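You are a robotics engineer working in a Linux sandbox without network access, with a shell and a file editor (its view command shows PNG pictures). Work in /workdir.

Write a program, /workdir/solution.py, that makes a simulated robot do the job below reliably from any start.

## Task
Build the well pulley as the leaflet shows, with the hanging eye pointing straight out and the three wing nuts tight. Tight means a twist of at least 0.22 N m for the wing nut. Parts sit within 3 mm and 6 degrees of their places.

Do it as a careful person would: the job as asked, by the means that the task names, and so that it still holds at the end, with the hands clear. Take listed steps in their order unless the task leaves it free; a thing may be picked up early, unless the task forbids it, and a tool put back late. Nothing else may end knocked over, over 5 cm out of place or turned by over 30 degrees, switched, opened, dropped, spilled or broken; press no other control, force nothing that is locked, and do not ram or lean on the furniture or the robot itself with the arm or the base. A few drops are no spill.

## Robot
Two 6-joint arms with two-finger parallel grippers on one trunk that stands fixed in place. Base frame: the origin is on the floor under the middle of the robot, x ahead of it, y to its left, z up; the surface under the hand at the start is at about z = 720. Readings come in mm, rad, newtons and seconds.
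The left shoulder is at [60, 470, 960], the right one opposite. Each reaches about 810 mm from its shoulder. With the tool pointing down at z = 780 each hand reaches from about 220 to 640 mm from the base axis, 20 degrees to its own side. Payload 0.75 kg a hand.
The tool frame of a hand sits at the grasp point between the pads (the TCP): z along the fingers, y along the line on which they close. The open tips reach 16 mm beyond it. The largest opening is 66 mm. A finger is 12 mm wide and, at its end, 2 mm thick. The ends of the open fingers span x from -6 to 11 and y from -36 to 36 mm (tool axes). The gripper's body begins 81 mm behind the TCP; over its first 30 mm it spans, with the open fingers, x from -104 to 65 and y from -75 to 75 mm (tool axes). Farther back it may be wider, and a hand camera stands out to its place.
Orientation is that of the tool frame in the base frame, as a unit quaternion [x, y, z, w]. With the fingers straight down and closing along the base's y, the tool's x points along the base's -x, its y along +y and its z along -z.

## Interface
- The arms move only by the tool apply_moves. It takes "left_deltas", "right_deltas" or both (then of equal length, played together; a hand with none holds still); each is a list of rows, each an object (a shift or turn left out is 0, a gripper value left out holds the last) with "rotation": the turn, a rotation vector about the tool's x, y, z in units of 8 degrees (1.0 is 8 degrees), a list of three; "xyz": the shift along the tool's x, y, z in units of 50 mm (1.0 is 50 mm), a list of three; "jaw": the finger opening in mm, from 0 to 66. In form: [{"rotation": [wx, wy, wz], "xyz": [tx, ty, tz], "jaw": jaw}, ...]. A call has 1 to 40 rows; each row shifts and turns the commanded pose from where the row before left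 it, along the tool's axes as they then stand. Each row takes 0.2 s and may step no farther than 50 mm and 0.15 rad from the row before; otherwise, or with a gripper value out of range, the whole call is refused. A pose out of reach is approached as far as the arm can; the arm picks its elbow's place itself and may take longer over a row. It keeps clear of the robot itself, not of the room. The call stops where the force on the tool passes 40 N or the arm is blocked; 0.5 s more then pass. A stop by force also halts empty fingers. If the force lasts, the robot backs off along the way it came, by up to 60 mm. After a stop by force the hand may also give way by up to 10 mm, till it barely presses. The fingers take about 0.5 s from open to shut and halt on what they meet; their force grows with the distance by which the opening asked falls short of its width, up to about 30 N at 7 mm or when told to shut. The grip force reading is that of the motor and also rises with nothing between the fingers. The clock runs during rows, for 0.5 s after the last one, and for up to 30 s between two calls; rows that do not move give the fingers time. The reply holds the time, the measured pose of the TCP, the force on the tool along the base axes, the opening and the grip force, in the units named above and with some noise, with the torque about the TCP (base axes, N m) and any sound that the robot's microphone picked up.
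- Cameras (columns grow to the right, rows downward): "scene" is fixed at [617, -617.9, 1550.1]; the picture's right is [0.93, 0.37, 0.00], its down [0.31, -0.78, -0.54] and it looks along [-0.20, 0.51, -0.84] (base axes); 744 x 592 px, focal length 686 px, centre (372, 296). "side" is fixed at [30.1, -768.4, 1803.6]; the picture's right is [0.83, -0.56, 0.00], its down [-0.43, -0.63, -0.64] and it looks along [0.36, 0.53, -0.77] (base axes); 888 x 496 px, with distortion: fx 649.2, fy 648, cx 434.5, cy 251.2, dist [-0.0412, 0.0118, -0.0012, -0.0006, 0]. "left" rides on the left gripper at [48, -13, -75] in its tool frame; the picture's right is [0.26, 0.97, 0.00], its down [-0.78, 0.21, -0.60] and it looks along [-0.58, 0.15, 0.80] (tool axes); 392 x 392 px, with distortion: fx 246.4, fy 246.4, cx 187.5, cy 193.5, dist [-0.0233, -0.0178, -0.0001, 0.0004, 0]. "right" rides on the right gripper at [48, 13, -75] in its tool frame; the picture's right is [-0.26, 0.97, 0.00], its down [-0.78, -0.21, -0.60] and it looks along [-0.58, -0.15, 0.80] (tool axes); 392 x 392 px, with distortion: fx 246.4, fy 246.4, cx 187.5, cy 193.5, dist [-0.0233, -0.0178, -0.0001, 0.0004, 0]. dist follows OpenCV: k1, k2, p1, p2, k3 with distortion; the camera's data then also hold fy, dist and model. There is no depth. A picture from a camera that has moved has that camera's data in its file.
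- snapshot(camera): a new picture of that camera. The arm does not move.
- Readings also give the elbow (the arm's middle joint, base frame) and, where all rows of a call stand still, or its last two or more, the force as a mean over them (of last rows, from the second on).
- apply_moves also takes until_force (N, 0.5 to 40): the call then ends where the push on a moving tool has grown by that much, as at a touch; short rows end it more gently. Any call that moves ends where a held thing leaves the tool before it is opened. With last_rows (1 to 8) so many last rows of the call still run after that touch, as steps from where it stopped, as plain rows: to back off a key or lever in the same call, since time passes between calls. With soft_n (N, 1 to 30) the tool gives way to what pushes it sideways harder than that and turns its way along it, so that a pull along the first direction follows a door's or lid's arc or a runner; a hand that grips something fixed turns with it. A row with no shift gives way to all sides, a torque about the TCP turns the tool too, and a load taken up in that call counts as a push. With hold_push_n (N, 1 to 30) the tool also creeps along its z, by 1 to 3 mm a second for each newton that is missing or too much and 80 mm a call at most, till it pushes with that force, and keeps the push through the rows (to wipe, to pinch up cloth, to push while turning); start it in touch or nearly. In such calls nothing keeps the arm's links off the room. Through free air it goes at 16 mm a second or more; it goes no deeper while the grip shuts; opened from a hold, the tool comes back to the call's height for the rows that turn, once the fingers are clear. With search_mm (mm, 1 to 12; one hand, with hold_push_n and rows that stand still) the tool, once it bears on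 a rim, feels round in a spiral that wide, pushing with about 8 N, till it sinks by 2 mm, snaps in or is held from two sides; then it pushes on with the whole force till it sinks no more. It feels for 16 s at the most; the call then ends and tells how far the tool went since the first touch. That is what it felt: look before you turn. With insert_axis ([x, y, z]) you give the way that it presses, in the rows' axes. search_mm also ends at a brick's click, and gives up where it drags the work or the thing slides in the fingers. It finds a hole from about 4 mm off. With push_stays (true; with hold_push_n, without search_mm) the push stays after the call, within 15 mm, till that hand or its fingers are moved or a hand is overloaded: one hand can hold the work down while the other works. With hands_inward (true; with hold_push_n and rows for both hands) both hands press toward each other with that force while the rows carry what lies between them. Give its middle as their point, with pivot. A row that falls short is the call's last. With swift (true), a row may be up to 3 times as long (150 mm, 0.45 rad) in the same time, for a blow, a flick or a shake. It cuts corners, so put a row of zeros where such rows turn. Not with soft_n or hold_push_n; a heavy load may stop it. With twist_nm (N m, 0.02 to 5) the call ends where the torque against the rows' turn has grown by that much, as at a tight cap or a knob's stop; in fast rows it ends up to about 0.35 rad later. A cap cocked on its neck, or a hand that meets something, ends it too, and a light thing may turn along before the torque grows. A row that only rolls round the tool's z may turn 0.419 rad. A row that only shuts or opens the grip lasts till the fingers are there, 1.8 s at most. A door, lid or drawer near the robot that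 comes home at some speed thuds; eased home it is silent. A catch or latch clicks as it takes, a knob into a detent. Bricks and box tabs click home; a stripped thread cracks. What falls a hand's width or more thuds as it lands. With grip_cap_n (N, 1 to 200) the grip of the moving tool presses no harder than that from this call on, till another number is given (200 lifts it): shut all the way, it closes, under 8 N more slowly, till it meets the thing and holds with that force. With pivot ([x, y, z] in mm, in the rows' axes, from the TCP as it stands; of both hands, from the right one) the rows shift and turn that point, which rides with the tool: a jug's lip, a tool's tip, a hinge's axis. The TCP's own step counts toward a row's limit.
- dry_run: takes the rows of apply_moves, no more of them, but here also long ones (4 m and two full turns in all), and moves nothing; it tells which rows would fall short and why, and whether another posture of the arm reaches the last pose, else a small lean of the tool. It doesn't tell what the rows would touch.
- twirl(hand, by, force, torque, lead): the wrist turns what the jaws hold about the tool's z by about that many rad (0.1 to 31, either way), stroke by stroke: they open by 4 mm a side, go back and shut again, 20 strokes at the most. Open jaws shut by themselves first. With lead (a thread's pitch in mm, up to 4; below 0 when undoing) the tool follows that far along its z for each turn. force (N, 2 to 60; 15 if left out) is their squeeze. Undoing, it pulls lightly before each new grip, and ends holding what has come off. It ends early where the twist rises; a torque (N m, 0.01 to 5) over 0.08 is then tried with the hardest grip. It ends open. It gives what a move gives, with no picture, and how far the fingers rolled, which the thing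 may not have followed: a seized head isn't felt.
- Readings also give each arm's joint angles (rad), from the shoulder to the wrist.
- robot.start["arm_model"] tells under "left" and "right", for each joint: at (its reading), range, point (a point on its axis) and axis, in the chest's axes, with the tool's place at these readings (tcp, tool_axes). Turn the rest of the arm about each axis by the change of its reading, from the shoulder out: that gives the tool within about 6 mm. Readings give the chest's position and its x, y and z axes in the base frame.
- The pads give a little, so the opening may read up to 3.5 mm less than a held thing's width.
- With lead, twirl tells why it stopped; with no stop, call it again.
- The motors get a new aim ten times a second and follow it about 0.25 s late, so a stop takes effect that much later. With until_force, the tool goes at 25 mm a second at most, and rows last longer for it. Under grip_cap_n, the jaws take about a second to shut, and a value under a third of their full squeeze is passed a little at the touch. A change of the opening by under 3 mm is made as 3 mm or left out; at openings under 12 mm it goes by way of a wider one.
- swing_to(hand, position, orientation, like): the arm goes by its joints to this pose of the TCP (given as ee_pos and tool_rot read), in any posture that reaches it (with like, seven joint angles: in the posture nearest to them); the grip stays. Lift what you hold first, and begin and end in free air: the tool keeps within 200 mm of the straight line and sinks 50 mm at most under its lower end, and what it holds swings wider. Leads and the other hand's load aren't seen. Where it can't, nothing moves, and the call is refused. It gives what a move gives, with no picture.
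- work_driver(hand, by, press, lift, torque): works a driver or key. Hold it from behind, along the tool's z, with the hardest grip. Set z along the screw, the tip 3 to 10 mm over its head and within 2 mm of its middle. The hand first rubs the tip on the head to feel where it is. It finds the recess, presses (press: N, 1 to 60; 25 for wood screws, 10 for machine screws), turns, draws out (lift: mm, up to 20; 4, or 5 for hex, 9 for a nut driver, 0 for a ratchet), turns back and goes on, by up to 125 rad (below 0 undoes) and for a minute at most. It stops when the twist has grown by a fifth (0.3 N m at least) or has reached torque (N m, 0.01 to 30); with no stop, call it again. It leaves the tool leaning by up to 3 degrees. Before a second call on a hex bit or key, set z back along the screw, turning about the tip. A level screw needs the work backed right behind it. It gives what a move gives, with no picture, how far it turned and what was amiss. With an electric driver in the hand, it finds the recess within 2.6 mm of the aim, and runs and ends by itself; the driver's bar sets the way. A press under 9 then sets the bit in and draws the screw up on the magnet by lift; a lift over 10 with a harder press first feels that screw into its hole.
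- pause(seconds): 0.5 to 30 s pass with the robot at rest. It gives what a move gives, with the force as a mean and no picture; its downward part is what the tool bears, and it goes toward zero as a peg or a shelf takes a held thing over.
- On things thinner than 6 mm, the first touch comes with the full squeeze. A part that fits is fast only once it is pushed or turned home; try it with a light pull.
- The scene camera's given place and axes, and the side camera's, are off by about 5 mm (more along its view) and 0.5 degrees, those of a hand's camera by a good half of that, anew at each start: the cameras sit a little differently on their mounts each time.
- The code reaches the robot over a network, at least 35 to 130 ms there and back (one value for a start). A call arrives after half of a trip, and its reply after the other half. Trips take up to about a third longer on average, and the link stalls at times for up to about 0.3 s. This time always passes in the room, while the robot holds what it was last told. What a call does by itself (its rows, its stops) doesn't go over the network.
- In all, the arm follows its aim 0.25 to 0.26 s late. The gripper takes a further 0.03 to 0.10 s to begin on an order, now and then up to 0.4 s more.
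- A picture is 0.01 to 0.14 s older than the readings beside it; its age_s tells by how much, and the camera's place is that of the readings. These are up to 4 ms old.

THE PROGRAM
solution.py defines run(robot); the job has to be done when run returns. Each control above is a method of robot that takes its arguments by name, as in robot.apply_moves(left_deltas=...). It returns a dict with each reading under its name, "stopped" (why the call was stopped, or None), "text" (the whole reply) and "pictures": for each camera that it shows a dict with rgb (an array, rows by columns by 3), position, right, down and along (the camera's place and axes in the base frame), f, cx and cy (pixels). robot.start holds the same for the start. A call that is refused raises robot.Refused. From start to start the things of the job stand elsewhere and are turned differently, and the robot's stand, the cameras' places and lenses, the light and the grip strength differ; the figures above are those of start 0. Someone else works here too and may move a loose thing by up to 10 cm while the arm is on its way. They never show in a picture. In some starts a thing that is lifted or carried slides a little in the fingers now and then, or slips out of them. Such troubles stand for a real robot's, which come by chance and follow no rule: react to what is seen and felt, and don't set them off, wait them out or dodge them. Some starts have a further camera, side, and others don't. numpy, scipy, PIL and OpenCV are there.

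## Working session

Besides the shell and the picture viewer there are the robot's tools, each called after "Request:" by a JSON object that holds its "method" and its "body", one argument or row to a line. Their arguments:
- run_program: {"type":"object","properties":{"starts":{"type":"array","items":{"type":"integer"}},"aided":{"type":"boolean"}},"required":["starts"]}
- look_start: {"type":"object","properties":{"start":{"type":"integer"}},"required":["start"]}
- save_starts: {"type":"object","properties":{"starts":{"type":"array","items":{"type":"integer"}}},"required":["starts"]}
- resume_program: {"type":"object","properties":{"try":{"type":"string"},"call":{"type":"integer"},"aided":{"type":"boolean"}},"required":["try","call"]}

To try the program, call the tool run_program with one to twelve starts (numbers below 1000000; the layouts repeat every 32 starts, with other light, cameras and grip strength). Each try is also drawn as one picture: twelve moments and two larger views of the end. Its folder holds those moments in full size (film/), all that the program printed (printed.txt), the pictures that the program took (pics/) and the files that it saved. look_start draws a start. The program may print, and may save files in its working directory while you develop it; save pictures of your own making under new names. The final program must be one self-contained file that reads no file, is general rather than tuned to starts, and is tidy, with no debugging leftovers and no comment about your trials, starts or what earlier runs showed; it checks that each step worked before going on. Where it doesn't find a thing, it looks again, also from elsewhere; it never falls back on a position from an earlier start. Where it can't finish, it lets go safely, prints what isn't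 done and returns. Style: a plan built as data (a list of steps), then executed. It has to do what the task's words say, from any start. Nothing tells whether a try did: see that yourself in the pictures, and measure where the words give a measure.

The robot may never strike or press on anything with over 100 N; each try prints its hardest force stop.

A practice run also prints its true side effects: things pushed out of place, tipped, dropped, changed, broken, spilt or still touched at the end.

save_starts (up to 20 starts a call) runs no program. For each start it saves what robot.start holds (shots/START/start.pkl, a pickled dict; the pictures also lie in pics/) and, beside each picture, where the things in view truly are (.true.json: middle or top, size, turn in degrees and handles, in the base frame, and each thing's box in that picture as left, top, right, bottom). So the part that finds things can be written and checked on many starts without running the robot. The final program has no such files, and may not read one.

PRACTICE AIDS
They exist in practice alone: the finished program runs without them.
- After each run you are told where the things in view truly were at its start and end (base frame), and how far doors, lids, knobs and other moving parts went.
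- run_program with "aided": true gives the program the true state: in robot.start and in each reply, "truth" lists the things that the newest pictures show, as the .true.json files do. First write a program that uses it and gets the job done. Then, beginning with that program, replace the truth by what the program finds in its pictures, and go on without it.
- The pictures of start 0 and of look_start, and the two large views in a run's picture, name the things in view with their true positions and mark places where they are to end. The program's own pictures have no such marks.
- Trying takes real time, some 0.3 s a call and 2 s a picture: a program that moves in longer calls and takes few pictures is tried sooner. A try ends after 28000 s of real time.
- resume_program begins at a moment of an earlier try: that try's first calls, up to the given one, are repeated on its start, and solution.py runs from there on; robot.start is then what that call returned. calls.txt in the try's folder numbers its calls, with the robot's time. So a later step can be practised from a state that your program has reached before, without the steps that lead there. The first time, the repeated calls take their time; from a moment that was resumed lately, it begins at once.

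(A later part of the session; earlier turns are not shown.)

```bash
cd /workdir; cat src/p4_motion.py src/p5_planning.py
```

```text
# -------------------------------------------------------------------------------------------------------- motion

class Trouble(Exception):
    """A step went wrong; the message says what was seen or felt."""


class Hand(Arm):
    """An arm with its command. Friction leaves each joint short of its aim, so the aim is made to lead it."""

    FRICTION = vec(0.14, 1.1, 0.45, 0.2, 0.2, 0.2) * DEG
    SCATTER = vec(0.03, 0.12, 0.08, 0.08, 0.06, 0.1) * DEG
    LEAST_STEP = vec(0.012, 0.05, 0.05, 0.04, 0.035, 0.1) * DEG

    def __init__(self, start, name):
        super().__init__(start, name)
        self.q = self.inverse(self.read(start))
        self.aim = self.q.copy()
        self.way = np.zeros(6)                              # the direction in which each joint was last sent
        self.drag = np.c_[np.zeros(6), self.FRICTION]       # for each joint: the lead's middle and its half width
        self.drag_cov = np.array([np.diag([(0.3 * DEG + 0.2 * f) ** 2, (0.2 * f) ** 2]) for f in self.FRICTION])
        self.width = self.gripped = start[f"{name}_grip_width"]
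        self.sent, self.travel = np.zeros(6, bool), 0.0     # the joints that the last move sent, and its length
        self.grip_force = start[f"{name}_finger_force"]
        self.force = vec(*start[f"{name}_ft_force"])
        self.torque = vec(*start[f"{name}_wrist_torque"])

    @property
    def tool(self):
        return self.true(self.q)

    def lead(self, q, way):
        return self.drag[:, 0] + self.drag[:, 1] * way + vec(0, -0.8 * DEG * self.load(q)[0], 0, 0, 0, 0)

    def learn(self, sent, travel):
        """Learns the leads from where the joints that were sent have come to rest in free air."""
        misses = self.aim - self.q - self.lead(self.q, self.way)
        for j in np.flatnonzero(sent):
            cov, row = self.drag_cov[j], vec(1, self.way[j])
            cov[0, 0] += self.SCATTER[j] ** 2 * (0.7 + travel / 20)
            gain = cov @ row / (row @ cov @ row + self.SCATTER[j] ** 2)
            self.drag[j] += gain * np.clip(misses[j], -1.5 * DEG, 1.5 * DEG)
            cov -= np.outer(gain, row @ cov)
        self.drag[:, 1] = np.clip(self.drag[:, 1], 0.4 * self.FRICTION, 2 * self.FRICTION)

    def aims_for(self, path):
        """The aims that make the joints follow a path, and which joints it moves."""
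        aims, aim, here, sent = [], self.aim, self.q.copy(), np.zeros(6, bool)
        for q in path:
            moves = np.abs(q - here) > self.LEAST_STEP
            self.way[moves] = np.sign(q - here)[moves]
            here[moves] = q[moves]
            aim = np.where(moves, np.clip(q + self.lead(q, self.way), self.LOW - 0.04, self.HIGH + 0.025), aim)
            aims.append(aim)
            sent |= moves
        return aims, sent

    def rows_for(self, aims):
        """The rows that take the command through these aims; a step that is too long for a row is halved."""
        rows, aims = [], list(aims)
        while aims:
            change, step = np.abs(aims[0] - self.aim), self.forward(self.aim).inv() @ self.forward(aims[0])
            if change.max() > 0.41 or norm(step.p) > 46 or (change[:5].max() > 1e-9 and norm(rotvec(step.R)) > 0.145):
                aims.insert(0, (self.aim + aims[0]) / 2)
            else:
                rows.append({"xyz": (step.p / 50).round(6).tolist(), "rotation": (rotvec(step.R) / (8 * DEG)).round(6).tolist()})
                self.aim = aims.pop(0)
        return rows

    def restart(self):
        """After a call that ended early, the command lies where the tool is."""
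        self.aim, self.way = self.q.copy(), np.zeros(6)
        self.unsettle()

    def unsettle(self):
        """Has the leads learnt anew, as when the load has changed."""
        self.drag_cov[:, 0, 0] += (0.5 * self.FRICTION) ** 2

    def correction(self, goal, point, slack):
        """Joints that bring a point of the tool to its place at goal, sparing the stiff joints where they can.

        Slack is the error that matters little: sideways, in height and in angle. The place goes before the angle.
        """
        tool, twists = self.true(self.q, twists=True)
        jacobian = twists[:, :6].copy()
        jacobian[:3] -= skew(tool.R @ point) @ jacobian[3:]
        weights = 1 / np.repeat(slack, (2, 1, 3))
        turn = rotvec(goal.R @ tool.R.T)
        error = np.r_[goal.out(point) - tool.out(point), unit(turn) * min(norm(turn), 4 * DEG)] * weights
        jacobian *= weights[:, None]
        used = np.ones(6, bool)
        for _ in range(6):
            step = np.zeros(6)
            a = jacobian[:, used]
            step[used] = np.linalg.solve(a.T @ a + np.diag((6 * self.FRICTION[used] / DEG) ** 2), a.T @ error)
            least = self.LEAST_STEP * np.where(step * self.way < 0, vec(1.5, 3, 3, 1.5, 1.5, 2), 1.01)
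            barred = np.where(step > 0, self.q + step > self.HIGH, self.q + step < self.LOW)
            short = np.where(used, np.abs(step) / least * ~barred, np.inf)
            if short.min() >= 1:
                break
            used[short.argmin()] = False
        return self.q + step * used


class Rig:
    """The robot with its two hands and what is known of the room."""

    def __init__(self, robot, kinds):
        self.robot = robot
        self.hands = {name: Hand(robot.start, name) for name in ("left", "right")}
        self.left, self.right = self.hands.values()
        self.tracker = Tracker(self.hands, kinds)
        self.reply = robot.start

    def joints(self):
        return {name: hand.q for name, hand in self.hands.items()}

    def where(self, thing):
        return self.tracker.pose_of(thing, self.joints())

    def _note_joints(self, hand, q):
        before, after = hand.forward(hand.q), hand.forward(q)
        hand.q = q
        travel = norm(after.p - before.p) + 100 * norm(rotvec(after.R @ before.R.T))
        self.tracker.arm_moved(hand.name, travel)
        return travel

    def note(self, reply):
        self.reply = reply
        for name, hand in self.hands.items():
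            hand.width, hand.grip_force = reply[f"{name}_grip_width"], reply[f"{name}_finger_force"]
            hand.force, hand.torque = vec(*reply[f"{name}_ft_force"]), vec(*reply[f"{name}_wrist_torque"])
            hand.travel = self._note_joints(hand, hand.inverse(hand.read(reply)))

    def send(self, hand, rows, **options):
        for first in range(0, len(rows), 40):
            try:
                self.note(self.robot.apply_moves(**{f"{hand.name}_deltas": rows[first:first + 40]}, **options))
                why = self.reply["stopped"] or next((why for key, why in self.reply.items() if "out of reach" in key), None)
            except self.robot.Refused as refusal:
                why = refusal
            if why:
                hand.restart()
                # A stop sets the command to the measured pose; else a swing to that pose does.
                if why is not self.reply["stopped"]:
                    with suppress(self.robot.Refused):
                        self.robot.swing_to(hand=hand.name, position=self.reply[f"{hand.name}_ee_pos"],
                                            orientation=self.reply[f"{hand.name}_tool_rot"])
                raise Trouble(f"the {hand.name} hand did not get there: {why}")

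    def follow(self, hand, path, jaw=None, rest=1, free=True):
        """Takes the joints along a path, a row for each of its points. In free air the leads are learnt."""
        aims, hand.sent = hand.aims_for(path)
        rows = hand.rows_for(aims) + [{} for _ in range(rest)]
        if jaw is not None:
            rows[0]["jaw"] = float(jaw)
        self.send(hand, rows)
        if free:
            hand.learn(hand.sent, hand.travel)

    def straight(self, hand, goal, pace=20.0, **options):
        """Takes the tool in a straight line to a true pose, at about pace mm a row."""
        start = hand.tool
        length = norm(goal.p - start.p) + 200 * norm(rotvec(goal.R @ start.R.T))
        self.follow(hand, [hand.solve(start.toward(goal, share)) for share in eased(length / pace)], **options)

    def settle(self, hand, goal, point=Z * 14, within=(0.4, 1.0), tries=8, free=True):
        """Corrects the tool till a point of it is within so many mm of its place, sideways and in height."""
        for attempt in range(tries + 1):
            miss = hand.tool.out(point) - goal.out(point)
            turned = norm(rotvec(goal.R @ hand.tool.R.T))
            if norm(miss[:2]) < within[0] and abs(miss[2]) < within[1] and turned < 2 * DEG:
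                return True
            if attempt < tries:
                self.follow(hand, [hand.correction(goal, point, (within[0] / 2, within[1], 0.8 * DEG))], free=free)
        return False

    def relax(self, hand, back=0.7):
        """Takes the push out of an arm where it stands, and pulls back by a share of what its friction holds."""
        hand.way *= -back
        self.send(hand, hand.rows_for([hand.q + hand.lead(hand.q, hand.way)]))

    def set_jaw(self, hand, width, **options):
        self.send(hand, [{"jaw": float(width)}, {}], **options)

    def view(self, hand):
        picture = self.robot.snapshot(camera=hand.name)["pictures"][hand.name]
        self._note_joints(hand, hand.inverse(camera_pose(picture) @ hand.mount.inv()))
        view = View(hand.name, picture, self.joints(), {name: each.width for name, each in self.hands.items()})
        self.tracker.mask_fingers(view)
        return view

    def look(self, hand, things=None):
        view = self.view(hand)
        self.tracker.update([view], things)
        return view


def eased(steps):
    """Shares of a way, from the first step to 1, with shorter steps at both ends."""
    if steps < 2.5:
        return np.linspace(0, 1, int(steps) + 2)[1:]
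    t = np.linspace(0, 1, int(steps * 1.3) + 3)[1:]
    return 0.4 * t + 0.6 * t * t * (3 - 2 * t)


# ------------------------------------------------------------------------------------------------------ planning

PAD = vec(3, 0, 11)     # the point of the tool at which things are held
TIP = vec(3, 0, 16)     # and that with which the shut fingers press
SPARE = 13.0            # how much wider than a thing the fingers are opened
SPINS = stack([flat(Z * 0, a) for a in np.arange(24) * 15 * DEG])


class Room:
    """What a hand has to keep clear of: the table and some (shape, pose) pairs; and poses that have served it ill."""

    def __init__(self, pairs, shunned=()):
        self.pairs, self.shunned = pairs, shunned
        self.cloud = np.vstack([Z * 0] + [pose.out(shape.cloud) for shape, pose in pairs])

    CELL, CORNER, CELLS = 2.0, vec(150, -850), (400, 850)

    def _cells(self, points):
        cells = np.rint((points[..., :2] - self.CORNER) / self.CELL).astype(int)
        return tuple(np.clip(cells[..., i], 0, self.CELLS[i] - 1) for i in (0, 1))

    @cached_property
    def relief(self):
        """The height of the room over a grid on the table."""
        relief = np.full(self.CELLS, TABLE)
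        for shape, pose in self.pairs:
            for solid, planes in zip(shape.solids, shape.planes_by_solid):
                window = tuple(slice(cells.min(), cells.max() + 1) for cells in self._cells(pose.out(solid)))
                places = np.moveaxis(np.mgrid[window], 0, -1) * self.CELL + self.CORNER - pose.p[:2]
                normals = planes[:, :3] @ pose.R.T
                upward = normals[:, 2] > 0
                limits = -(places @ normals[:, :2].T + planes[:, 3]) / (normals[:, 2] + np.where(upward, 1e-6, -1e-6))
                top, bottom = limits[..., upward].min(-1), limits[..., ~upward].max(-1)
                relief[window] = np.maximum(relief[window], np.where(top > bottom, top + pose.p[2], 0))
        return relief

    def height(self, points):
        return self.relief[self._cells(points)]

    def misgivings(self, tools):
        return sum(1.5 * np.exp(-((tools.p - pose.p) ** 2).sum(1) / 400 - ((tools.R - pose.R) ** 2).sum((1, 2)) / 0.3)
                   for pose in self.shunned)

    def rough_costs(self, hand, tools, grip, rise):
        """The costs of many poses of a hand that may stay a little higher; infinite also well inside the relief."""
        misgivings, tools = self.misgivings(tools), tools.shifted(Z * rise)
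        costs = pose_costs(hand, tools) + misgivings
        some = np.flatnonzero(np.isfinite(costs))
        fingers = [shape.cloud[::9] + Y * side * grip.openings[1] / 2 for side, shape in FINGERS.items()]
        for probes, least in ((np.vstack(fingers), -4), (BODY.cloud[::4], 3)):
            points = probes @ tools.R[some].transpose(0, 2, 1) + tools.p[some, None]
            fits = (points[..., 2] - self.height(points)).min(1, initial=np.inf) > least
            costs[some[~fits]], some = np.inf, some[fits]
        return costs

    def gap(self, shape, pose, far=30.0):
        """The least distance of a shape from the room, up to far."""
        points, centre = pose.out(shape.cloud), pose.out(shape.centre)
        gap = min(far, points[:, 2].min() - TABLE)
        for other, where in self.pairs:
            near = norm(points - where.out(other.centre), axis=1) < other.radius + gap
            if near.any():
                gap = min(gap, other.distance(where.into(points[near])).min())
        near = (((self.cloud - centre) ** 2).sum(1) < (shape.radius + gap) ** 2) & (self.cloud[:, 2] > points[:, 2].min() - gap)
        return min(gap, shape.distance(pose.into(self.cloud[near])).min()) if near.any() else gap

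    def finger_gap(self, tool, *openings, far=8.0):
        return min(self.gap(shape, tool.shifted(tool.R[:, 1] * side * opening / 2), far)
                   for side, shape in FINGERS.items() for opening in openings)

    def crowding(self, tool, openings):
        """How little room the hand has at a pose: zero for plenty, infinite where it would touch."""
        body = self.gap(BODY, tool, 20)
        if body < 3.5 or self.finger_gap(tool.shifted(Z * 1.5), *openings) < 1:
            return np.inf
        return (20 - body) / 16 + (6 - self.finger_gap(tool.shifted(Z * 5), *openings, far=6)) / 4


@dataclass
class Grip:
    """A way to hold a thing: the tool's pose in the thing's axes, and the width between the fingers."""
    tool: Pose
    width: float
    cost: float = 0.0
    leeway: float = 3.0     # how much higher it still holds

    @property
    def openings(self):
        return self.width, min(self.width + SPARE, 66)


def grips_at(kind, height, width, reach, azimuths=(0,), cost=0.0, leeway=3.0):
    """Grips across a thing's axis, swung about the closing line by up to reach degrees from straight above."""
    own = Room([(SHAPES[kind], flat(Z * 1000))])
    turns = [hand_axes((azimuth + 90) * DEG, swing_by * DEG) for azimuth in azimuths for swing_by in range(-reach, reach + 1, 6)]
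    grips = [Grip(Pose(Z * height - R @ PAD, R), width, cost, leeway) for R in turns]
    return [grip for grip in grips if own.finger_gap(grip.tool.shifted(Z * 1000), width + 4, far=1) > 0.3]


def grips_by_ends(length, azimuths=(0,), sides=(1,), cost=1.0):
    """Grips along a thing's axis."""
    turns = [rot(Z * azimuth * DEG) @ np.array([side * X, side * Z, -Y]).T for azimuth in azimuths for side in sides]
    return [Grip(Pose(Z * length / 2 - R @ PAD, R), length, cost) for R in turns]


def likes(kind):
    """The motions that leave a thing of this kind looking as it did."""
    flip = Pose(Z * SHAPES[kind].corners[:, 2].max(), rot(X * np.pi))
    spins = SPINS[::{"eye": 24, "studded strap": 24, "nut": 12, "drilled strap": 12, "wheel": 6}.get(kind, 1)]
    if kind in ("nut", "studded strap"):
        return spins
    flipped = flip @ spins
    return Pose(np.vstack([spins.p, flipped.p]), np.vstack([spins.R, flipped.R]))


ROUND_ABOUT = range(0, 360, 30)
GRIPS = {
    "studded strap": grips_at("studded strap", 38, 8, 42, ROUND_ABOUT),
    "drilled strap": grips_at("drilled strap", 2.5, 44, 48, (90,)),
    "washer": grips_at("washer", 2.5, 28, 48),
    "bush": grips_at("bush", 19.5, 16, 90) + grips_by_ends(27),
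    "sleeve": grips_at("sleeve", 27, 16, 90) + grips_at("sleeve", 17.5, 16, 90, cost=1.0) + grips_by_ends(35),
    "wheel": grips_at("wheel", 23, 30, 42, range(0, 90, 15)),
    "eye": grips_at("eye", 28.5, 21, 60, ROUND_ABOUT),
    "nut": (grips_at("nut", 14, 39, 180, leeway=4.5) + grips_at("nut", 10, 39, 150, cost=2.0)
            + grips_at("nut", 7, 15, 48, (90,), cost=1.5) + grips_by_ends(9.5, range(-24, 25, 12), (1, -1), 2.0)),
}


@dataclass
class Reach:
    """A pose of a thing that a hand can serve: which one of those offered, how far above it, and the cost."""
    cost: float
    index: int
    rise: float


def cheapest(costs, judge, limit=np.inf, patience=25):
    """The best of some candidates with these least costs; judge(index) gives the further cost and the rise."""
    best = None
    for index in np.argsort(costs)[:patience]:
        if not costs[index] < limit:
            break
        further, rise = judge(index)
        if costs[index] + further < limit:
            best = Reach(costs[index] + further, index, rise)
            limit = best.cost - 0.05
    return best


def pose_costs(hand, tools):
    """The cost of each pose, as far as the arm alone tells it; the closing line should lie level."""
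    lean = np.abs(tools.R[:, 2, 1])
    return (np.maximum(hand.strain(tools), hand.strain(tools.shifted(Z * 25)))
            + np.where((lean < 0.65) & (tools.axis[:, 2] < -0.45), (lean / 0.3) ** 2, np.inf))


def least_tilts(hand, points):
    """How far the fingers have to point away from the shoulder for their tips to reach each point."""
    tilts, length = np.arange(0, 61, 1) * DEG, hand.palm + 16
    offsets = (points - hand.shoulder)[..., None, :]
    wrists = np.hypot(norm(offsets[..., :2], axis=-1) - length * np.sin(tilts), offsets[..., 2] + length * np.cos(tilts))
    reach = abs(hand.upper + hand.fore * np.exp(0.46j))
    return tilts[np.minimum((np.minimum.accumulate(wrists, -1) > reach).sum(-1), len(tilts) - 1)]


def upright_tool(hand, place, yaw, point, roll):
    """The most upright pose with a point of the tool at a place and its x along yaw or against it.

    Of the two, it is the one at which the wrist is nearer to a roll.
    """
    lean = rot(cross(level(heading(place - hand.shoulder)), Z) * least_tilts(hand, place))
    tools = [Pose(place - R @ point, R) for R in (lean @ hand_axes(yaw), lean @ hand_axes(yaw + np.pi))]
    return min(tools, key=lambda tool: abs(hand.solve(tool)[5] - roll))


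def plan_taking(hand, room, grip, poses, limit=np.inf):
    """At which of a thing's like poses a grip takes it best. Close over a surface, the fingers stay a little higher."""
    tools = poses @ grip.tool

    def judge(index):
        rise = np.clip(0.3 - room.finger_gap(tools[index], *grip.openings, far=1), 0, grip.leeway)
        return rise / 4 + room.crowding(tools[index].shifted(Z * rise), grip.openings), rise

    return cheapest(room.rough_costs(hand, tools, grip, 2), judge, limit)


@dataclass
class Goals:
    """Poses in which a thing may be left, with their costs, and how far above them it may be let go."""
    poses: Pose
    costs: np.ndarray
    fall: float = 0.0


def plan_leaving(hand, room, grip, goals, limit=np.inf):
    """In which of the goals a grip leaves a thing best, and how far above it the fingers have to open."""
    tools = goals.poses @ grip.tool

    def judge(index):
        rises = np.r_[0:min(goals.fall, 5):1.5, 6:goals.fall:4, goals.fall]
        best = room.crowding(tools[index].shifted(Z * goals.fall), grip.openings) + goals.fall / 20, goals.fall
        for rise in rises[:-1]:
            tool = tools[index].shifted(Z * rise)
            if np.isfinite(best[0]) and rise / 20 < best[0] and np.isfinite(hand.strain(tool)):
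                best = min(best, (room.crowding(tool, grip.openings) + rise / 20, rise))
        return best

    return cheapest(room.rough_costs(hand, tools, grip, goals.fall) + goals.costs, judge, limit)


@dataclass
class Transfer:
    """How a hand can take a thing to one of some goals; its grip holds for the thing's pose as it is tracked."""
    cost: float
    hand: Hand
    like: Pose
    grip: Grip
    rise: float


def plan_transfer(hands, room, kind, pose, goals, limit):
    """The best way to take a thing from a pose to a goal with one grip, or None."""
    alike = likes(kind)
    poses = pose @ alike
    options = [(grip.cost + pose_costs(hand, poses @ grip.tool).min(), hand, grip) for hand in hands for grip in GRIPS[kind]]
    best = None
    for least, hand, grip in sorted(options, key=lambda option: option[0]):
        if least >= limit:
            break
        least_leave = (pose_costs(hand, goals.poses.shifted(Z * goals.fall) @ grip.tool) + goals.costs).min(initial=np.inf)
        take = least + least_leave < limit and plan_taking(hand, room, grip, poses, limit - grip.cost - least_leave)
        leave = take and plan_leaving(hand, room, grip, goals, limit - grip.cost - take.cost)
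        if leave:
            best = Transfer(grip.cost + take.cost + leave.cost, hand, alike[take.index], grip, take.rise)
            limit = best.cost - 0.05
    return best


def onward_costs(hands, room, kind, poses, goals):
    """For many poses of a thing that lies on its side, about what it costs at least to take it on from there to some goals."""
    alike, costs = likes(kind), np.full(len(poses.p), np.inf)
    alike = alike[np.abs(alike.R[:, 0, 0]) > 0.99]
    for hand in hands:
        for grip in GRIPS[kind]:
            leave = grip.cost + (room.rough_costs(hand, goals.poses @ grip.tool, grip, goals.fall) + goals.costs).min(initial=np.inf)
            for like in alike if np.isfinite(leave) else ():
                some = np.flatnonzero(costs > leave)
                costs[some] = np.minimum(costs[some], leave + room.rough_costs(hand, poses[some] @ like @ grip.tool, grip, 2))
    return costs


def free_spots(room, grounds, radius):
    """Points on the mat and the boards with level, free ground about them."""
    around = np.array([Z * 0] + [level(a) * r for r in np.arange(radius + 6, 0, -4) for a in np.arange(0, 6.28, 4 / r)])
    under = np.array([level(a) * 17 for a in np.arange(8) * np.pi / 4])
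    spots = []
    for shape, pose in grounds:
        x, y, z = shape.solids[0].max(0)
        for spot in pose.out(np.array([(a, b, z) for a in np.arange(20 - x, x, 20) for b in np.arange(20 - y, y, 20)])):
            if room.height(spot + around).max() < spot[2] + 1.5 and room.height(spot + under).min() > spot[2] - 1.5:
                spots.append(spot)
    return np.array(spots).reshape(-1, 3)


def goals_at(spots, kind, tilts):
    """The poses of a thing on spots, turned any way and tilted about its x; tilts maps degrees to costs."""
    shape = SHAPES[kind]
    R = np.vstack([SPINS.R @ rot(X * tilt * DEG) for tilt in tilts])
    offsets = -R @ shape.centre - np.outer((R[:, 2] @ (shape.corners - shape.centre).T).min(1), Z)
    poses = Pose((spots[:, None] + offsets).reshape(-1, 3), np.tile(R, (len(spots), 1, 1)))
    return Goals(poses, np.tile(np.repeat(vec(*tilts.values()), len(SPINS.p)), len(spots)), 1.5)


OUTLOOKS = np.array([hand_axes(yaw * DEG, tilt * DEG) for yaw in range(0, 360, 20) for tilt in (-30, -15, 0, 15)])


def plan_look(hands, room, point, distance, sights):
    """A hand and a pose from which it sees a point, as far as can be from some earlier lines of sight."""
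    def option(hand):
        sight = OUTLOOKS @ hand.mount.R @ unit(vec(0, -0.2, 1))
        tools = Pose(point - sight * distance - OUTLOOKS @ hand.mount.p, OUTLOOKS)
        alike = sum(np.exp(-((sight - earlier) ** 2).sum(1) / 0.25) for earlier in sights)
        effort = np.abs((hand.inverse(tools) - hand.q) * vec(1, 1, 1, 0.3, 0.3, 0.15)).max(1)

        def judge(index):
            eye, tool = point - sight[index] * distance, tools[index]
            blocked = sum(shape.hides(pose.into(point[None]), pose.into(eye), 4)[0] for shape, pose in room.pairs)
            cramped = room.gap(BODY, tool) < 20 or room.finger_gap(tool, 66, far=20) < 15
            return np.inf if cramped else 3.0 * blocked, 0

        reach = cheapest(hand.strain(tools) + room.misgivings(tools) + 3 * alike + 0.5 * effort, judge, patience=60)
        return (reach.cost, hand, tools[reach.index], sight[reach.index]) if reach else (np.inf, None, None, None)

    return min(map(option, hands), key=lambda found: found[0])[1:]


def plan_way(hand, room, goal, load=None, clearance=22, pace=26):
    """A path of the joints to goal that arches over the room. The load is the held (shape, pose in the tool)."""
    def gap(q):
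        tool = hand.true(q)
        gaps = [room.gap(BODY, tool), room.finger_gap(tool, hand.width, far=30)]
        return min(gaps + [room.gap(load[0], tool @ load[1])] if load else gaps)

    def path(arch, shares):
        height = np.clip(np.minimum(shares, 1 - shares) / 0.25, 0, 1) * (arch > 0)
        along = shares if arch == 0 else np.clip((shares - 0.1) / 0.8, 0, 1)
        return hand.q + np.outer(along, goal - hand.q) - np.outer(np.sin(height * np.pi / 2), vec(0, arch, 0, 0, 0, 0))

    length = np.abs((goal - hand.q) * vec(550, 550, 450, 220, 220, 190)).max()
    ends, best = (gap(hand.q), gap(goal)), None
    for arch in (0, 0.03, 0.07, 0.15, 0.25, 0.4, 0.6):
        steps = (length + 1100 * arch) / pace
        shares = np.linspace(0, 1, int(steps * 1.3) + 3)[1:-1]
        from_ends = steps * pace / 3 * np.c_[shares, 1 - shares]
        needed = np.minimum(clearance, (np.array(ends) - 2 + from_ends / 2).min(1))
        lack = max(need - gap(q) for need, q in zip(needed, path(arch, shares)))
        if best is None or lack < best[0] - 2:
            best = lack, path(arch, eased(steps))
        if lack <= 0:
            break
    if best[0] > 16:
        raise Trouble(f"the {hand.name} hand finds no free way")
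    return best[1]
```

```bash
cd /workdir; cat src/p6_finding.py src/p7_scout.py
```

```text
# ------------------------------------------------------------------------------------------------------- finding

@dataclass(frozen=True)
class Looks:
    """A part's material, and how it comes to rest: turns about its x and y and the period of its yaw, in degrees."""
    tint: str
    rests: tuple


LOOKS = {
    "studded strap": Looks("pale", ((0, 0, 180),)),
    "drilled strap": Looks("pale", ((0, 0, 180),)),
    "wheel": Looks("red", ((0, 0, 90), (12, 0, 360))),
    "eye": Looks("black", ((0, 5, 360), (0, 19, 360), (90, -15, 360))),
    "washer": Looks("pale", ((0, 0, 1),)),
    "bush": Looks("brass", ((0, 0, 1), (90, 0, 180))),
    "sleeve": Looks("black", ((0, 0, 1), (90, 0, 180))),
    "nut": Looks("grey", ((0, 0, 180), (85, 0, 360), (117, 0, 360), (170, 0, 360))),
}
GROUNDS = {"mat": "rubber", "parts board": "wood", "wheel board": "wood"}
# The red wheels on the leaflet: across it, up along it, half width and half height.
PRINTED_WHEELS = [(152, 239, 28, 18), (-152, 120, 33, 19), (-59, 133, 25, 18), (43, 130, 24, 18), (146, 125, 23, 13),
                  (-112, 52, 34, 24), (87, 76, 26, 10), (87, 28, 26, 10)]


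def turns(vectors):
    """The rotation matrices of many rotation vectors."""
    angles = norm(vectors, axis=1)[:, None, None]
    K = cross(np.eye(3), unit(vectors)[:, None])
    return np.eye(3) + np.sin(angles) * K + (1 - np.cos(angles)) * K @ K


def spread_directions(count):
    heights = 1 - (2 * np.arange(count) + 1) / count
    return np.array([level(2.39996 * i) * np.sqrt(1 - h * h) + Z * h for i, h in enumerate(heights)])


def climb(judge, pose, centre, steps, rounds=7):
    """Improves a pose by trying ever smaller changes to it; judge scores a stack of poses."""
    random = np.random.default_rng(0)
    for shrink in 0.75 ** np.arange(rounds):
        twists = random.normal(size=(120, 6)) * vec(*steps) * shrink
        R = turns(twists[:, 3:]) @ pose.R
        scores = judge(Pose(pose.out(centre) + twists[:, :3] - R @ centre, R))
        twist = twists[np.argsort(scores)[-10:]].mean(0)
        pose = pose.turned(rot(twist[3:]), pose.out(centre)).shifted(twist[:3])
    return pose


class Overhead(View):
    """A view as if its camera had looked straight down. Its layers hold the evidence for edges and materials."""

    HEIGHT = TABLE + 10

    def __init__(self, view, cell, corner, size):
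        eye = view.pose.p
        rise = eye[2] - self.HEIGHT
        xs, ys = (corner[i] + cell * np.arange(size[i]) for i in (0, 1))
        ground = np.dstack([*np.meshgrid(xs, ys[::-1]), np.full(size[::-1], self.HEIGHT)])
        super().__init__(view.name, {
            "rgb": sample(view.rgb, view.pixels(ground)), "position": eye, "right": X, "down": -Y, "along": -Z,
            "f": rise / cell, "cx": (eye[0] - xs[0]) / cell + 0.5, "cy": (ys[-1] - eye[1]) / cell + 0.5}, None, None)
        slant = norm(ground - eye, axis=2) / rise
        self.free &= view.shows(ground) & (slant < 1.9)
        self.weight = cv2.erode(self.free, np.ones((3, 3))) * np.minimum(1, 1.6 / slant ** 2)
        self.tints = {material: self.tint(material) for material in TINTS}
        clutter = cv2.blur(self.ridges().mean(0), (15, 15))
        coded = np.clip(self.colour * 80 + 40, 0, 255).astype(np.uint8)
        stands_out = ramp(norm(coded - cv2.medianBlur(coded, int(30 / cell) * 2 + 1).astype(np.float32), axis=2), 6, 14)
        materials = [tint * (1 if material == "pale" else stands_out) - 0.6 for material, tint in self.tints.items()]
        self.layers = np.rint(100 * self.weight * np.array([*(self.ridges() - 0.15 - clutter), *materials])).astype(np.int8)
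        self._ridges = self.colour = None

    def cover(self, shape, pose):
        """Takes away the evidence that a known thing accounts for."""
        covered = np.zeros_like(self.free)
        for solid in shape.solids:
            corners = pose.out(solid)
            corners[:, 2] = np.minimum(corners[:, 2], self.pose.p[2] - 20)
            cv2.fillConvexPoly(covered, cv2.convexHull(np.rint(self.pixels(corners)).astype(np.int32)), 1)
        covered = cv2.dilate(covered, np.ones((3, 3))) > 0
        self.layers[:, covered] = -12 * self.weight[covered]
        for tint in self.tints.values():
            tint[covered] = 0

    def mute(self, shape, pose):
        """Takes away the edges of the mat or a board."""
        corners, muted = np.rint(self.pixels(pose.out(shape.solids[0]))).astype(np.int32), np.zeros_like(self.free)
        cv2.polylines(muted, [cv2.convexHull(corners), cv2.convexHull(corners[1::2].copy())], True, 1, 3)
        self.layers[:BINS, muted > 0] = np.minimum(self.layers[:BINS, muted > 0], 0)

    def pixels(self, points):
        offsets = points - self.pose.p
        return offsets[..., :2] * (self.f * (-1, 1)) / offsets[..., 2:] + self.middle


class Sketch:
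    """A part's outline from all sides, as a fixed number of points, and some points inside it."""

    SIDES = spread_directions(400)
    POINTS = 56

    def __init__(self, kind):
        self.shape, self.looks = SHAPES[kind], LOOKS[kind]
        self.outlines = np.full((len(self.SIDES), 2, self.POINTS, 3), np.nan)
        inside = np.random.default_rng(0).uniform(self.shape.corners.min(0), self.shape.corners.max(0), (4000, 3))
        self.core = inside[(self.shape.distance(inside) < -1.2) & (norm(inside[:, :2], axis=1) > 6)][:20]
        self.rests = [rot(Z * yaw) @ rot(Y * pitch * DEG) @ rot(X * tilt * DEG) for tilt, pitch, period in self.looks.rests
                      for yaw in np.arange(0, period * DEG, 4 / self.shape.radius)]
        leans = [rot(vec(x, y, 0) * DEG) for x in (-18, 0, 18) for y in (-18, 0, 18)] if self.shape.radius < 50 else [np.eye(3)]
        self.leanings = [rest @ lean for rest in self.rests for lean in leans]

    def resting(self, turns, levels):
        """The poses, with the centre over the origin, in which the part's lowest point has these heights."""
        R = np.array(turns)
        lowest = (R[:, 2] @ (self.shape.corners - self.shape.centre).T).min(1)
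        return Pose(np.vstack([np.outer(TABLE + height - lowest, Z) - R @ self.shape.centre for height in levels]),
                    np.tile(R, (len(levels), 1, 1)))

    def _outlines_from(self, sides):
        for side in np.unique(sides[np.isnan(self.outlines[sides, 0, 0, 0])]):
            points, tangents, outward, lengths = self.shape.outline(self.shape.centre + 300 * self.SIDES[side])
            shares = np.cumsum(lengths * norm(cross(tangents, self.SIDES[side]), axis=1) * (1 + outward.any(1)))
            picked = np.searchsorted(shares, (np.arange(self.POINTS) + 0.5) / self.POINTS * shares[-1])
            self.outlines[side] = points[picked], points[picked] + tangents[picked]
        return self.outlines[sides]

    def cells(self, overhead, poses):
        """The layer, row and column at which each point of the sketch lies, for a stack of poses."""
        sights = overhead.pose.p - poses.p - poses.R @ self.shape.centre
        outlines = self._outlines_from((np.einsum("kj,kji->ki", sights, poses.R) @ self.SIDES.T).argmax(1))
        onward = poses.R.transpose(0, 2, 1)
        pixels, ahead = (overhead.pixels(outlines[:, i] @ onward + poses.p[:, None]) for i in (0, 1))
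        along = ahead - pixels
        bins = np.rint(np.arctan2(along[..., 0], -along[..., 1]) * BINS / np.pi).astype(int) % BINS
        pixels = np.rint(np.hstack([pixels, overhead.pixels(self.core @ onward + poses.p[:, None])])).astype(int)
        tint = np.full((len(bins), len(self.core)), BINS + list(TINTS).index(self.looks.tint))
        return np.hstack([bins, tint]), pixels[..., 1], pixels[..., 0]


SKETCHES = {kind: Sketch(kind) for kind in LOOKS}


@dataclass
class Sighting:
    """A pose at which pictures seem to show a part, and how clearly they do."""
    pose: Pose
    merit: float


class Search:
    """A search of some views over a rectangle of the table, from corner low to corner high."""

    TILE = 32

    def __init__(self, views, low, high, cell, margin=130):
        self.cell, self.low = cell, vec(*low[:2])
        self.tiles = np.ceil((vec(*high[:2]) - self.low) / cell / self.TILE).astype(int)
        self.margin = int(margin / cell)
        self.size = self.tiles * self.TILE + 2 * self.margin
        self.overheads = [Overhead(view, cell, self.low - self.margin * cell, self.size) for view in views]
        self.taken = []

    def cover(self, shape, pose):
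        self.taken.append((shape, pose))
        for overhead in self.overheads:
            overhead.cover(shape, pose)

    def ground(self, column, row):
        return np.r_[self.low + self.cell * (vec(column, self.size[1] - 1 - row) - self.margin), 0]

    def find_ground(self, kind, low_y, high_y):
        """The likeliest pose of the mat or a board between two values of y, and how well the pictures bear it out."""
        tint, size = GROUNDS[kind], np.ptp(SHAPES[kind].corners, axis=0)[:2]
        weights = sum(overhead.weight for overhead in self.overheads)
        gap = cv2.getStructuringElement(cv2.MORPH_ELLIPSE, (int(30 / self.cell) * 2 + 1,) * 2)
        shares = sum(overhead.weight * (cv2.morphologyEx(overhead.tints[tint], cv2.MORPH_CLOSE, gap) - 0.5)
                     for overhead in self.overheads) / (weights + 0.3)
        steps = np.arange(-int(norm(size) / 2 / self.cell) - 8, int(norm(size) / 2 / self.cell) + 9) * self.cell
        offsets = np.dstack(np.meshgrid(steps, -steps))
        ys = self.ground(0, 0)[1] - self.cell * np.arange(self.size[1])[:, None]
        found = []
        for yaw in np.arange(-135, -44, 3) * DEG:
            beyond = (np.abs(offsets @ rot(Z * yaw)[:2, :2]) - size / 2).max(2)
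            kernel = np.where(np.abs(beyond) < 20, -np.sign(beyond), 0.2 * (beyond < 0))
            scores = cv2.filter2D(shares, -1, kernel / np.abs(kernel).sum(), borderType=cv2.BORDER_CONSTANT)
            scores *= (ys > low_y) & (ys < high_y)
            row, column = np.unravel_index(scores.argmax(), scores.shape)
            found.append(Sighting(flat(self.ground(column, row) + Z * TABLE, yaw), 2 * scores[row, column]))
        return max(found, key=lambda sighting: sighting.merit)

    def _lookup(self, sketch, poses):
        """The summed evidence for each of a stack of poses, and the number of pictures that show it."""
        evidence, witnesses = np.zeros((2, len(poses.p)))
        for overhead in self.overheads:
            layers, rows, columns = sketch.cells(overhead, poses)
            rows, columns = np.clip(rows, 0, self.size[1] - 1), np.clip(columns, 0, self.size[0] - 1)
            evidence += overhead.layers[layers, rows, columns].mean(1) / 100
            witnesses += overhead.weight[rows, columns].mean(1)
        return evidence, witnesses

    def _sweep(self, sketch, poses):
        """For each tile the best of some poses, at the best place in it, with its evidence."""
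        half, found = self.TILE // 2, []
        witnesses = cv2.blur(sum(overhead.weight for overhead in self.overheads), (int(sketch.shape.radius / self.cell),) * 2)
        for i, j in np.ndindex(*self.tiles):
            column, row = self.margin + vec(i, j).astype(int) * self.TILE + half
            placed = poses.shifted(self.ground(column, row))
            scores = np.zeros((len(poses.p), self.TILE, self.TILE), np.int32)
            for overhead in self.overheads:
                if overhead.weight[row - half:row + half, column - half:column + half].mean() > 0.1:
                    windows = np.lib.stride_tricks.sliding_window_view(overhead.layers, (self.TILE,) * 2, (1, 2))
                    layers, rows, columns = sketch.cells(overhead, placed)
                    rows, columns = (np.clip(index - half, 0, limit - 1)
                                     for index, limit in zip((rows, columns), windows.shape[1:]))
                    for point in range(0, layers.shape[1], 8):
                        some = np.s_[:, point:point + 8]
                        scores += windows[layers[some], rows[some], columns[some]].sum(1, dtype=np.int16)
            scores = scores / (1 + witnesses[row - half:row + half, column - half:column + half])
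            for top, left in ((0, 0), (0, half), (half, 0), (half, half)):
                quarter = scores[:, top:top + half, left:left + half]
                k, r, c = np.unravel_index(quarter.argmax(), quarter.shape)
                found.append((quarter[k, r, c], placed[k].shifted(vec(left + c - half, half - top - r, 0) * self.cell)))
        return [pose for _, pose in sorted(found, key=lambda each: -each[0])]

    def refine(self, kind, pose):
        sketch = SKETCHES[kind]
        steps = vec(1.2, 1.2, 1.8, *[2 / sketch.shape.radius] * 3) * max(self.cell, 1)
        pose = climb(lambda poses: self._lookup(sketch, poses)[0], pose, sketch.shape.centre, steps)
        # A straight edge or a plain patch bears out a shifted pose as well; a part doesn't.
        shifted = pose.shifted(np.array([Z * 0] + [level(a) * 0.35 * sketch.shape.radius for a in np.arange(24) * 15 * DEG]))
        evidence, witnesses = self._lookup(sketch, Pose(shifted.p, np.tile(pose.R, (25, 1, 1))))
        return Sighting(pose, (evidence[0] - 0.6 * max(evidence[1:].max(), 0)) / (witnesses[0] + 1))

    def sightings(self, kind, count, levels, leaning=False):
        """The likeliest poses of a kind of part with its lowest point about so high over the table, best first."""
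        sketch, found = SKETCHES[kind], []
        for pose in self._sweep(sketch, sketch.resting(sketch.leanings if leaning else sketch.rests, levels))[:6 * count]:
            if len(found) < count and not overlaps(kind, pose, self.taken + [(sketch.shape, each.pose) for each in found]):
                found.append(self.refine(kind, pose))
        return sorted(found, key=lambda sighting: -sighting.merit)


def overlaps(kind, pose, pairs):
    """Whether a part at a pose would take up the place of one of some (shape, pose) pairs."""
    own, core = SHAPES[kind], pose.out(SKETCHES[kind].core)
    return any((shape.distance(where.into(core)) < 1.5).mean() > 0.3
               or shape is own and norm((where.out(own.centre) - pose.out(own.centre))[:2]) < 0.6 * min(own.radius, 25)
               for shape, where in pairs)


def find_leaflet(views):
    """The pose of the leaflet, from the red wheels printed on it, and how well the pictures bear it out."""
    rings = [(u + scale * a * np.cos(turn), w + scale * b * np.sin(turn), sign) for scale, sign in ((0.65, 1), (1.7, -1))
             for u, w, a, b in PRINTED_WHEELS for turn in np.arange(6) * np.pi / 3]
    across, up, signs = np.array(rings).T
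    points = np.outer(across, X) + np.outer(up, vec(0, np.sin(30 * DEG), np.cos(30 * DEG)))
    reds = [cv2.GaussianBlur(view.tint("red") * view.free, (0, 0), 2) for view in views]

    def judge(poses):
        placed = points @ poses.R.transpose(0, 2, 1) + poses.p[:, None]
        return sum(sample(red, view.pixels(placed)) @ signs for view, red in zip(views, reds)) * 2 / len(points)

    poses = stack([flat((x, y, TABLE), yaw * DEG) for x in range(480, 760, 10) for y in range(-230, 260, 12)
                   for yaw in range(-110, -60, 10)])
    pose = climb(judge, poses[judge(poses).argmax()], Z * 0, (8, 8, 0, 0, 0, 0.07), 10)
    return Sighting(pose, judge(pose[None])[0])


KINDS = ["mat", "parts board", "wheel board", "leaflet", "studded strap", "drilled strap", "wheel", "eye", "washer",
         "washer", "bush", "sleeve", "nut", "nut", "nut"]
HOMES = {"mat": KINDS[4:5], "wheel board": KINDS[5:7], "parts board": KINDS[7:]}
# Places from which the left hand surveys the table (the right one mirrors them): x, y, yaw and tilt in degrees.
RASTERS = [[(410, 430, -10, -5), (440, 290, 30, -5), (320, 270, -20, -5), (320, 110, 10, -5), (440, 120, -30, -5),
            (390, 150, -25, 22)],
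           [(310, 430, 20, -5), (450, 380, -50, -10), (380, 250, 0, 10), (450, 190, 50, -10), (340, 40, -10, 5),
            (420, 60, 0, 22)]]
WORK_AREA = vec(250, -540), vec(690, 520)
LOW_LEVELS, HIGH_LEVELS = (1, 8, 16), (25, 35, 47)
LARGE = ("studded strap", "drilled strap", "wheel")
PLAIN = 0.12        # the merit from which a sighting counts


class Scout(Rig):
    """Moves the hands about the room and finds the things in it."""

    def __init__(self, robot):
        super().__init__(robot, KINDS)
        self.mat, self.parts_board, self.wheel_board, self.leaflet, self.base = self.tracker.things[:5]
        self.shunned = []
        self.places = [Z * 0]     # where parts have been seen for sure

    def all(self, kind):
        return [thing for thing in self.tracker.things if thing.kind == kind]

    def held(self, hand):
        return next((thing for thing in self.tracker.known() if thing.holder is hand), None)

    def with_parts(self, thing):
        return [thing] + [part for part in self.tracker.known() if part.holder is thing]

    def support(self, thing):
        """How much of the outline of a thing and the parts on it the last pictures bore out, as far as they showed it."""
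        parts = self.with_parts(thing)
        return (1 + sum(part.shown * part.support for part in parts)) / (1 + sum(part.shown for part in parts))

    def refit(self, views, thing, doubts, good=0.45):
        """Fits pictures with ever more doubt about a thing till the fit is good, and keeps the best. Returns its support."""
        before, fits = self.tracker.state(), []
        for doubt in doubts:
            self.tracker.restore(before)
            self.tracker.doubt(thing, doubt)
            self.tracker.update(views)
            fits.append((self.support(thing) - 0.04 * len(fits), self.tracker.state()))
            if self.support(thing) > good:
                break
        self.tracker.restore(max(fits, key=lambda fit: fit[0])[1])
        return self.support(thing)

    def others(self, but):
        """The known things, but for one and what it carries."""
        return [thing for thing in self.tracker.known() if but is None or but not in (thing, thing.holder)]

    def room(self, *without):
        """The known things. Beyond them to both sides, the table is taken to be cluttered."""
        pairs = [(thing.shape, self.where(thing)) for thing in self.tracker.known()
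                 if not isinstance(thing.holder, Hand) and thing not in without]
        pairs.append((SHAPES["stand"], flat(Z * TABLE)))
        for side, board in ((1, self.wheel_board), (-1, self.parts_board)):
            if board.pose is not None:
                edge = max(side * board.pose.p[1] + 90, *(side * place[1] for place in self.places)) + 110
                pairs.append((SHAPES["clutter"], flat((board.pose.p[0] + 200, side * edge, TABLE), np.pi * (side < 0))))
        return Room(pairs, self.shunned)

    # Moving about

    def go(self, hand, q, jaw=None):
        thing = self.held(hand)
        # At full reach the shoulder barely lifts the studded strap, so that is carried low and slowly.
        care = {"clearance": 4, "pace": 8} if thing is self.base else {}
        self.follow(hand, plan_way(hand, self.room(), q, thing and (thing.shape, thing.pose), **care), jaw)

    def park(self, hand):
        home = vec(0.25 if hand is self.right else -0.25, -0.25, 2.0, 0, 1.35, 0)
        if np.abs(hand.q - home).max() > 0.15:
            self.go(hand, home)

    def travel(self, hand, tool, jaw=None):
        """Takes a hand to a pose in free air or to a little short of it, with the other one out of the way."""
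        self.park(self.left if hand is self.right else self.right)
        postures = (hand.solve(tool.shifted(-level(heading(tool.p - hand.shoulder)) * short)) for short in range(0, 13, 3))
        q = next(filter(hand.reaches, postures), None)
        try:
            if q is None:
                raise Trouble(f"the {hand.name} hand cannot reach {tool.p.round()}")
            self.go(hand, q, jaw)
        except Trouble:
            self.shunned.append(tool)
            raise

    def rise(self, hand, height):
        """Lifts a hand straight up, and draws it in where the arm would come out straight."""
        goal = hand.tool.shifted(Z * height)
        for _ in range(12):
            if hand.reaches(hand.solve(goal)):
                break
            goal = goal.shifted(-Z * height / 20 - 2 * level(hand.q[0]))
        self.straight(hand, goal, 6)
        if hand.tool.p[2] < goal.p[2] - 8:
            self.straight(hand, goal, 6)

    # Finding

    def look_at(self, points, distance, but=None, hands=None):
        """Pictures of some points, each from another side; they also correct what is known of the other things."""
        views, sights = [], []
        for point in points:
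            hand, tool, sight = plan_look(hands or self.hands.values(), self.room(but), point, distance, sights[-2:])
            if hand is not None:
                self.travel(hand, tool, None if self.held(hand) else 66)
                views.append(self.look(hand, self.others(but)))
                sights.append(sight)
        return views

    def look_over(self, centre, but=None):
        corners = [vec(centre[0] + x, centre[1] + y, TABLE + 10) for x, y in ((-70, -70), (70, -70), (70, 70), (-70, 70), (0, 0))]
        return self.look_at(corners, 215, but)

    def raster(self, number):
        views = []
        for hand, side in ((self.left, 1), (self.right, -1)):
            for x, y, yaw, tilt in RASTERS[number % len(RASTERS)]:
                self.travel(hand, Pose(vec(x, side * y, 930), hand_axes(side * yaw * DEG, tilt * DEG)), 66)
                views.append(self.view(hand))
        return views

    def search(self, views, low, high, cell, but=None, on_top=False):
        """A search that passes over the known things; on_top, it also takes in what lies on the large parts."""
        search = Search(views, low, high, cell)
        for thing in self.others(but):
            if on_top and thing.kind in LARGE:
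                search.taken.append((thing.shape, self.where(thing)))
            elif thing.kind in GROUNDS:
                for overhead in search.overheads:
                    overhead.mute(thing.shape, thing.pose)
            elif not isinstance(thing.holder, Hand):
                search.cover(thing.shape, self.where(thing))
        return search

    def find_grounds(self, views):
        """Finds the boards, which calibrate the arms, and then the leaflet and the mat."""
        def accept(thing, sighting, least, doubt):
            if sighting.merit < least:
                raise Trouble(f"the {thing.kind} is not to be seen")
            self.tracker.put(thing, sighting.pose, vec(doubt, doubt, 0.1, 0.001, 0.001, doubt / 180))

        def fit(thing, hand, least, rough=False):
            self.tracker.update([view for view in views if view.name == hand.name], [thing], rough)
            if thing.support < least:
                raise Trouble(f"the pictures do not agree on where the {thing.kind} is")

        search = Search(views, *WORK_AREA, 4, 60)
        for board, hand, span in ((self.parts_board, self.right, (-500, -50)), (self.wheel_board, self.left, (50, 500))):
            accept(board, search.find_ground(board.kind, *span), 0.3, 20)
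            fit(board, hand, 0.6, rough=True)
        self.tracker.update(views, [])
        accept(self.leaflet, find_leaflet(views), 0.7, 0)
        search = Search(views, *WORK_AREA, 4, 60)
        search.cover(self.leaflet.shape, self.leaflet.pose)
        accept(self.mat, search.find_ground("mat", -200, 200), 0.3, 8)
        for hand in (self.right, self.left):
            fit(self.mat, hand, 0.5)
        self.tracker.update(views, [])
        accept(self.leaflet, find_leaflet(views), 0.7, 0)

    def adopt(self, thing, pose, views):
        """Starts to track a thing that has been sighted. A small one that seems about to stand on the ground does so."""
        spread, view = vec(1, 1, 1, *[1.2 / thing.shape.radius] * 3), min(views, key=lambda view: norm(view.pose.p - pose.p))
        if thing.shape.radius < 30 and min(pose.tilt, np.pi - pose.tilt * (thing.kind != "nut")) < 22 * DEG:
            top = pose.out(Z * thing.shape.corners[:, 2].max() * (pose.axis[2] > 0))
            pose, spread[3:5] = pose.turned(swing(pose.axis, Z * np.sign(pose.axis[2])), top), 0.015
            corners = pose.out(thing.shape.corners)
            foot = corners[corners[:, 2] < corners[:, 2].min() + 1]
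            rise = min(self.room(thing).height(foot) - foot[:, 2], key=abs)
            if abs(rise) < 8:
                pose, spread[2] = pose.shifted((top - view.pose.p) * rise / (top - view.pose.p)[2]), 0.3
        if thing is self.base:
            pose = pose @ flat(Z * 0, np.pi * (pose.yaw > 0))
            if self.on_mat(pose):
                pose, spread[2:5] = flat((*pose.p[:2], TABLE + 5), pose.yaw), (0.1, 0.001, 0.001)
        self.tracker.put(thing, pose, spread, seen_by=view)

    def on_mat(self, pose):
        ends = self.mat.pose.into(pose.out(np.outer((-PITCH, PITCH), X)))
        return bool(np.all(np.abs(ends[:, :2]) < (132, 75)) and pose.tilt < 3 * DEG and pose.p[2] < TABLE + 8.5)

    def find_parts(self, things, views, low, high, levels=LOW_LEVELS):
        """Searches pictures for those of some things that are missing."""
        search = self.search(views, low, high, 1.5)
        for kind in dict.fromkeys(thing.kind for thing in things):
            missing = [thing for thing in things if thing.kind == kind and thing.pose is None]
            for sighting in search.sightings(kind, 2 * len(missing) + 3, levels) if missing else []:
                if missing and sighting.merit > PLAIN and not overlaps(kind, sighting.pose, search.taken):
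                    self.adopt(missing.pop(), sighting.pose, views)
                    search.cover(SHAPES[kind], sighting.pose)
                    self.places.append(sighting.pose.p)

    def survey(self):
        """Finds the mat, the boards, the leaflet and the parts about them."""
        for number in range(3):
            views = self.raster(number)
            saved = self.tracker.state()
            try:
                self.find_grounds(views)
                break
            except Trouble:
                self.tracker.restore(saved)
                if number == 2:
                    raise
        for home, kinds in HOMES.items():
            centre = self.all(home)[0].pose.p
            near = views + (self.look_over(centre) if home == "parts board" else [])
            self.tracker.update(views, [])
            self.find_parts([thing for thing in self.tracker.things if thing.kind in kinds], near,
                            centre - (165, 165, 0), centre + (165, 165, 0))
        for thing in self.tracker.things:
            if thing.pose is None:
                self.locate(thing)

    def lose(self, thing):
        thing.lost_at = self.where(thing).out(thing.shape.centre)
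        thing.pose = thing.holder = None

    def inspect(self, thing):
        """Looks closely where a loose thing is thought to be, and takes its pose anew. False if it isn't there."""
        expected, centre, radius = thing.pose, thing.pose.out(thing.shape.centre), thing.shape.radius
        lowest = thing.pose.out(thing.shape.corners)[:, 2].min() - TABLE
        on_top = any(other.shape.distance(self.where(other).into(centre[None]))[0] < min(radius, 25)
                     for other in self.others(thing) if other.kind in LARGE)
        views = []
        for count in (2, 1):
            views += self.look_at([centre] * (len(views) + count), 130 + radius, thing)[len(views):]
            if not views:
                break
            search = self.search(views, centre - 23, centre + 23, 0.75 if radius < 30 else 1.5, thing, on_top)
            found = search.sightings(thing.kind, 4, [max(lowest + change, 0) for change in (-4, 1)], leaning=True)
            before, fits = self.tracker.state(), []
            for sighting in found[:2] + [search.refine(thing.kind, expected)]:
                if sighting.merit > 0.7 * PLAIN:
                    self.adopt(thing, sighting.pose, views)
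                    self.tracker.update(views, [thing])
                    if thing.support > thing.least_support + (0.1 if sighting.merit > PLAIN else 0.3):
                        fits.append((thing.support + sighting.merit, self.tracker.state()))
                    self.tracker.restore(before)
            if fits:
                self.tracker.restore(max(fits, key=lambda fit: fit[0])[1])
                self.places.append(thing.pose.p)
                return True
        self.lose(thing)
        return False

    def locate(self, thing):
        """Makes sure where a loose thing is: where it was last seen, near there or anywhere on the table."""
        if thing.pose is not None and self.inspect(thing):
            return
        last, refuted = thing.lost_at, []
        for number in range(last is None, 3):
            views = self.raster(number) if number else self.look_over(last)
            area = WORK_AREA if number else (last - 165, last + 165)
            for levels, on_top in ((LOW_LEVELS, False), (HIGH_LEVELS, True), (LOW_LEVELS, True)):
                for sighting in self.search(views, *area, 1.5, thing, on_top).sightings(thing.kind, 6, levels)[:2]:
                    place = sighting.pose.out(thing.shape.centre)
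                    if sighting.merit > 0.7 * PLAIN and all(norm(place - other) > 12 for other in refuted):
                        self.adopt(thing, sighting.pose, views)
                        if self.inspect(thing):
                            return
                        refuted.append(place)
        thing.lost_at = last
        raise Trouble(f"the {thing.kind} is nowhere to be seen")
```

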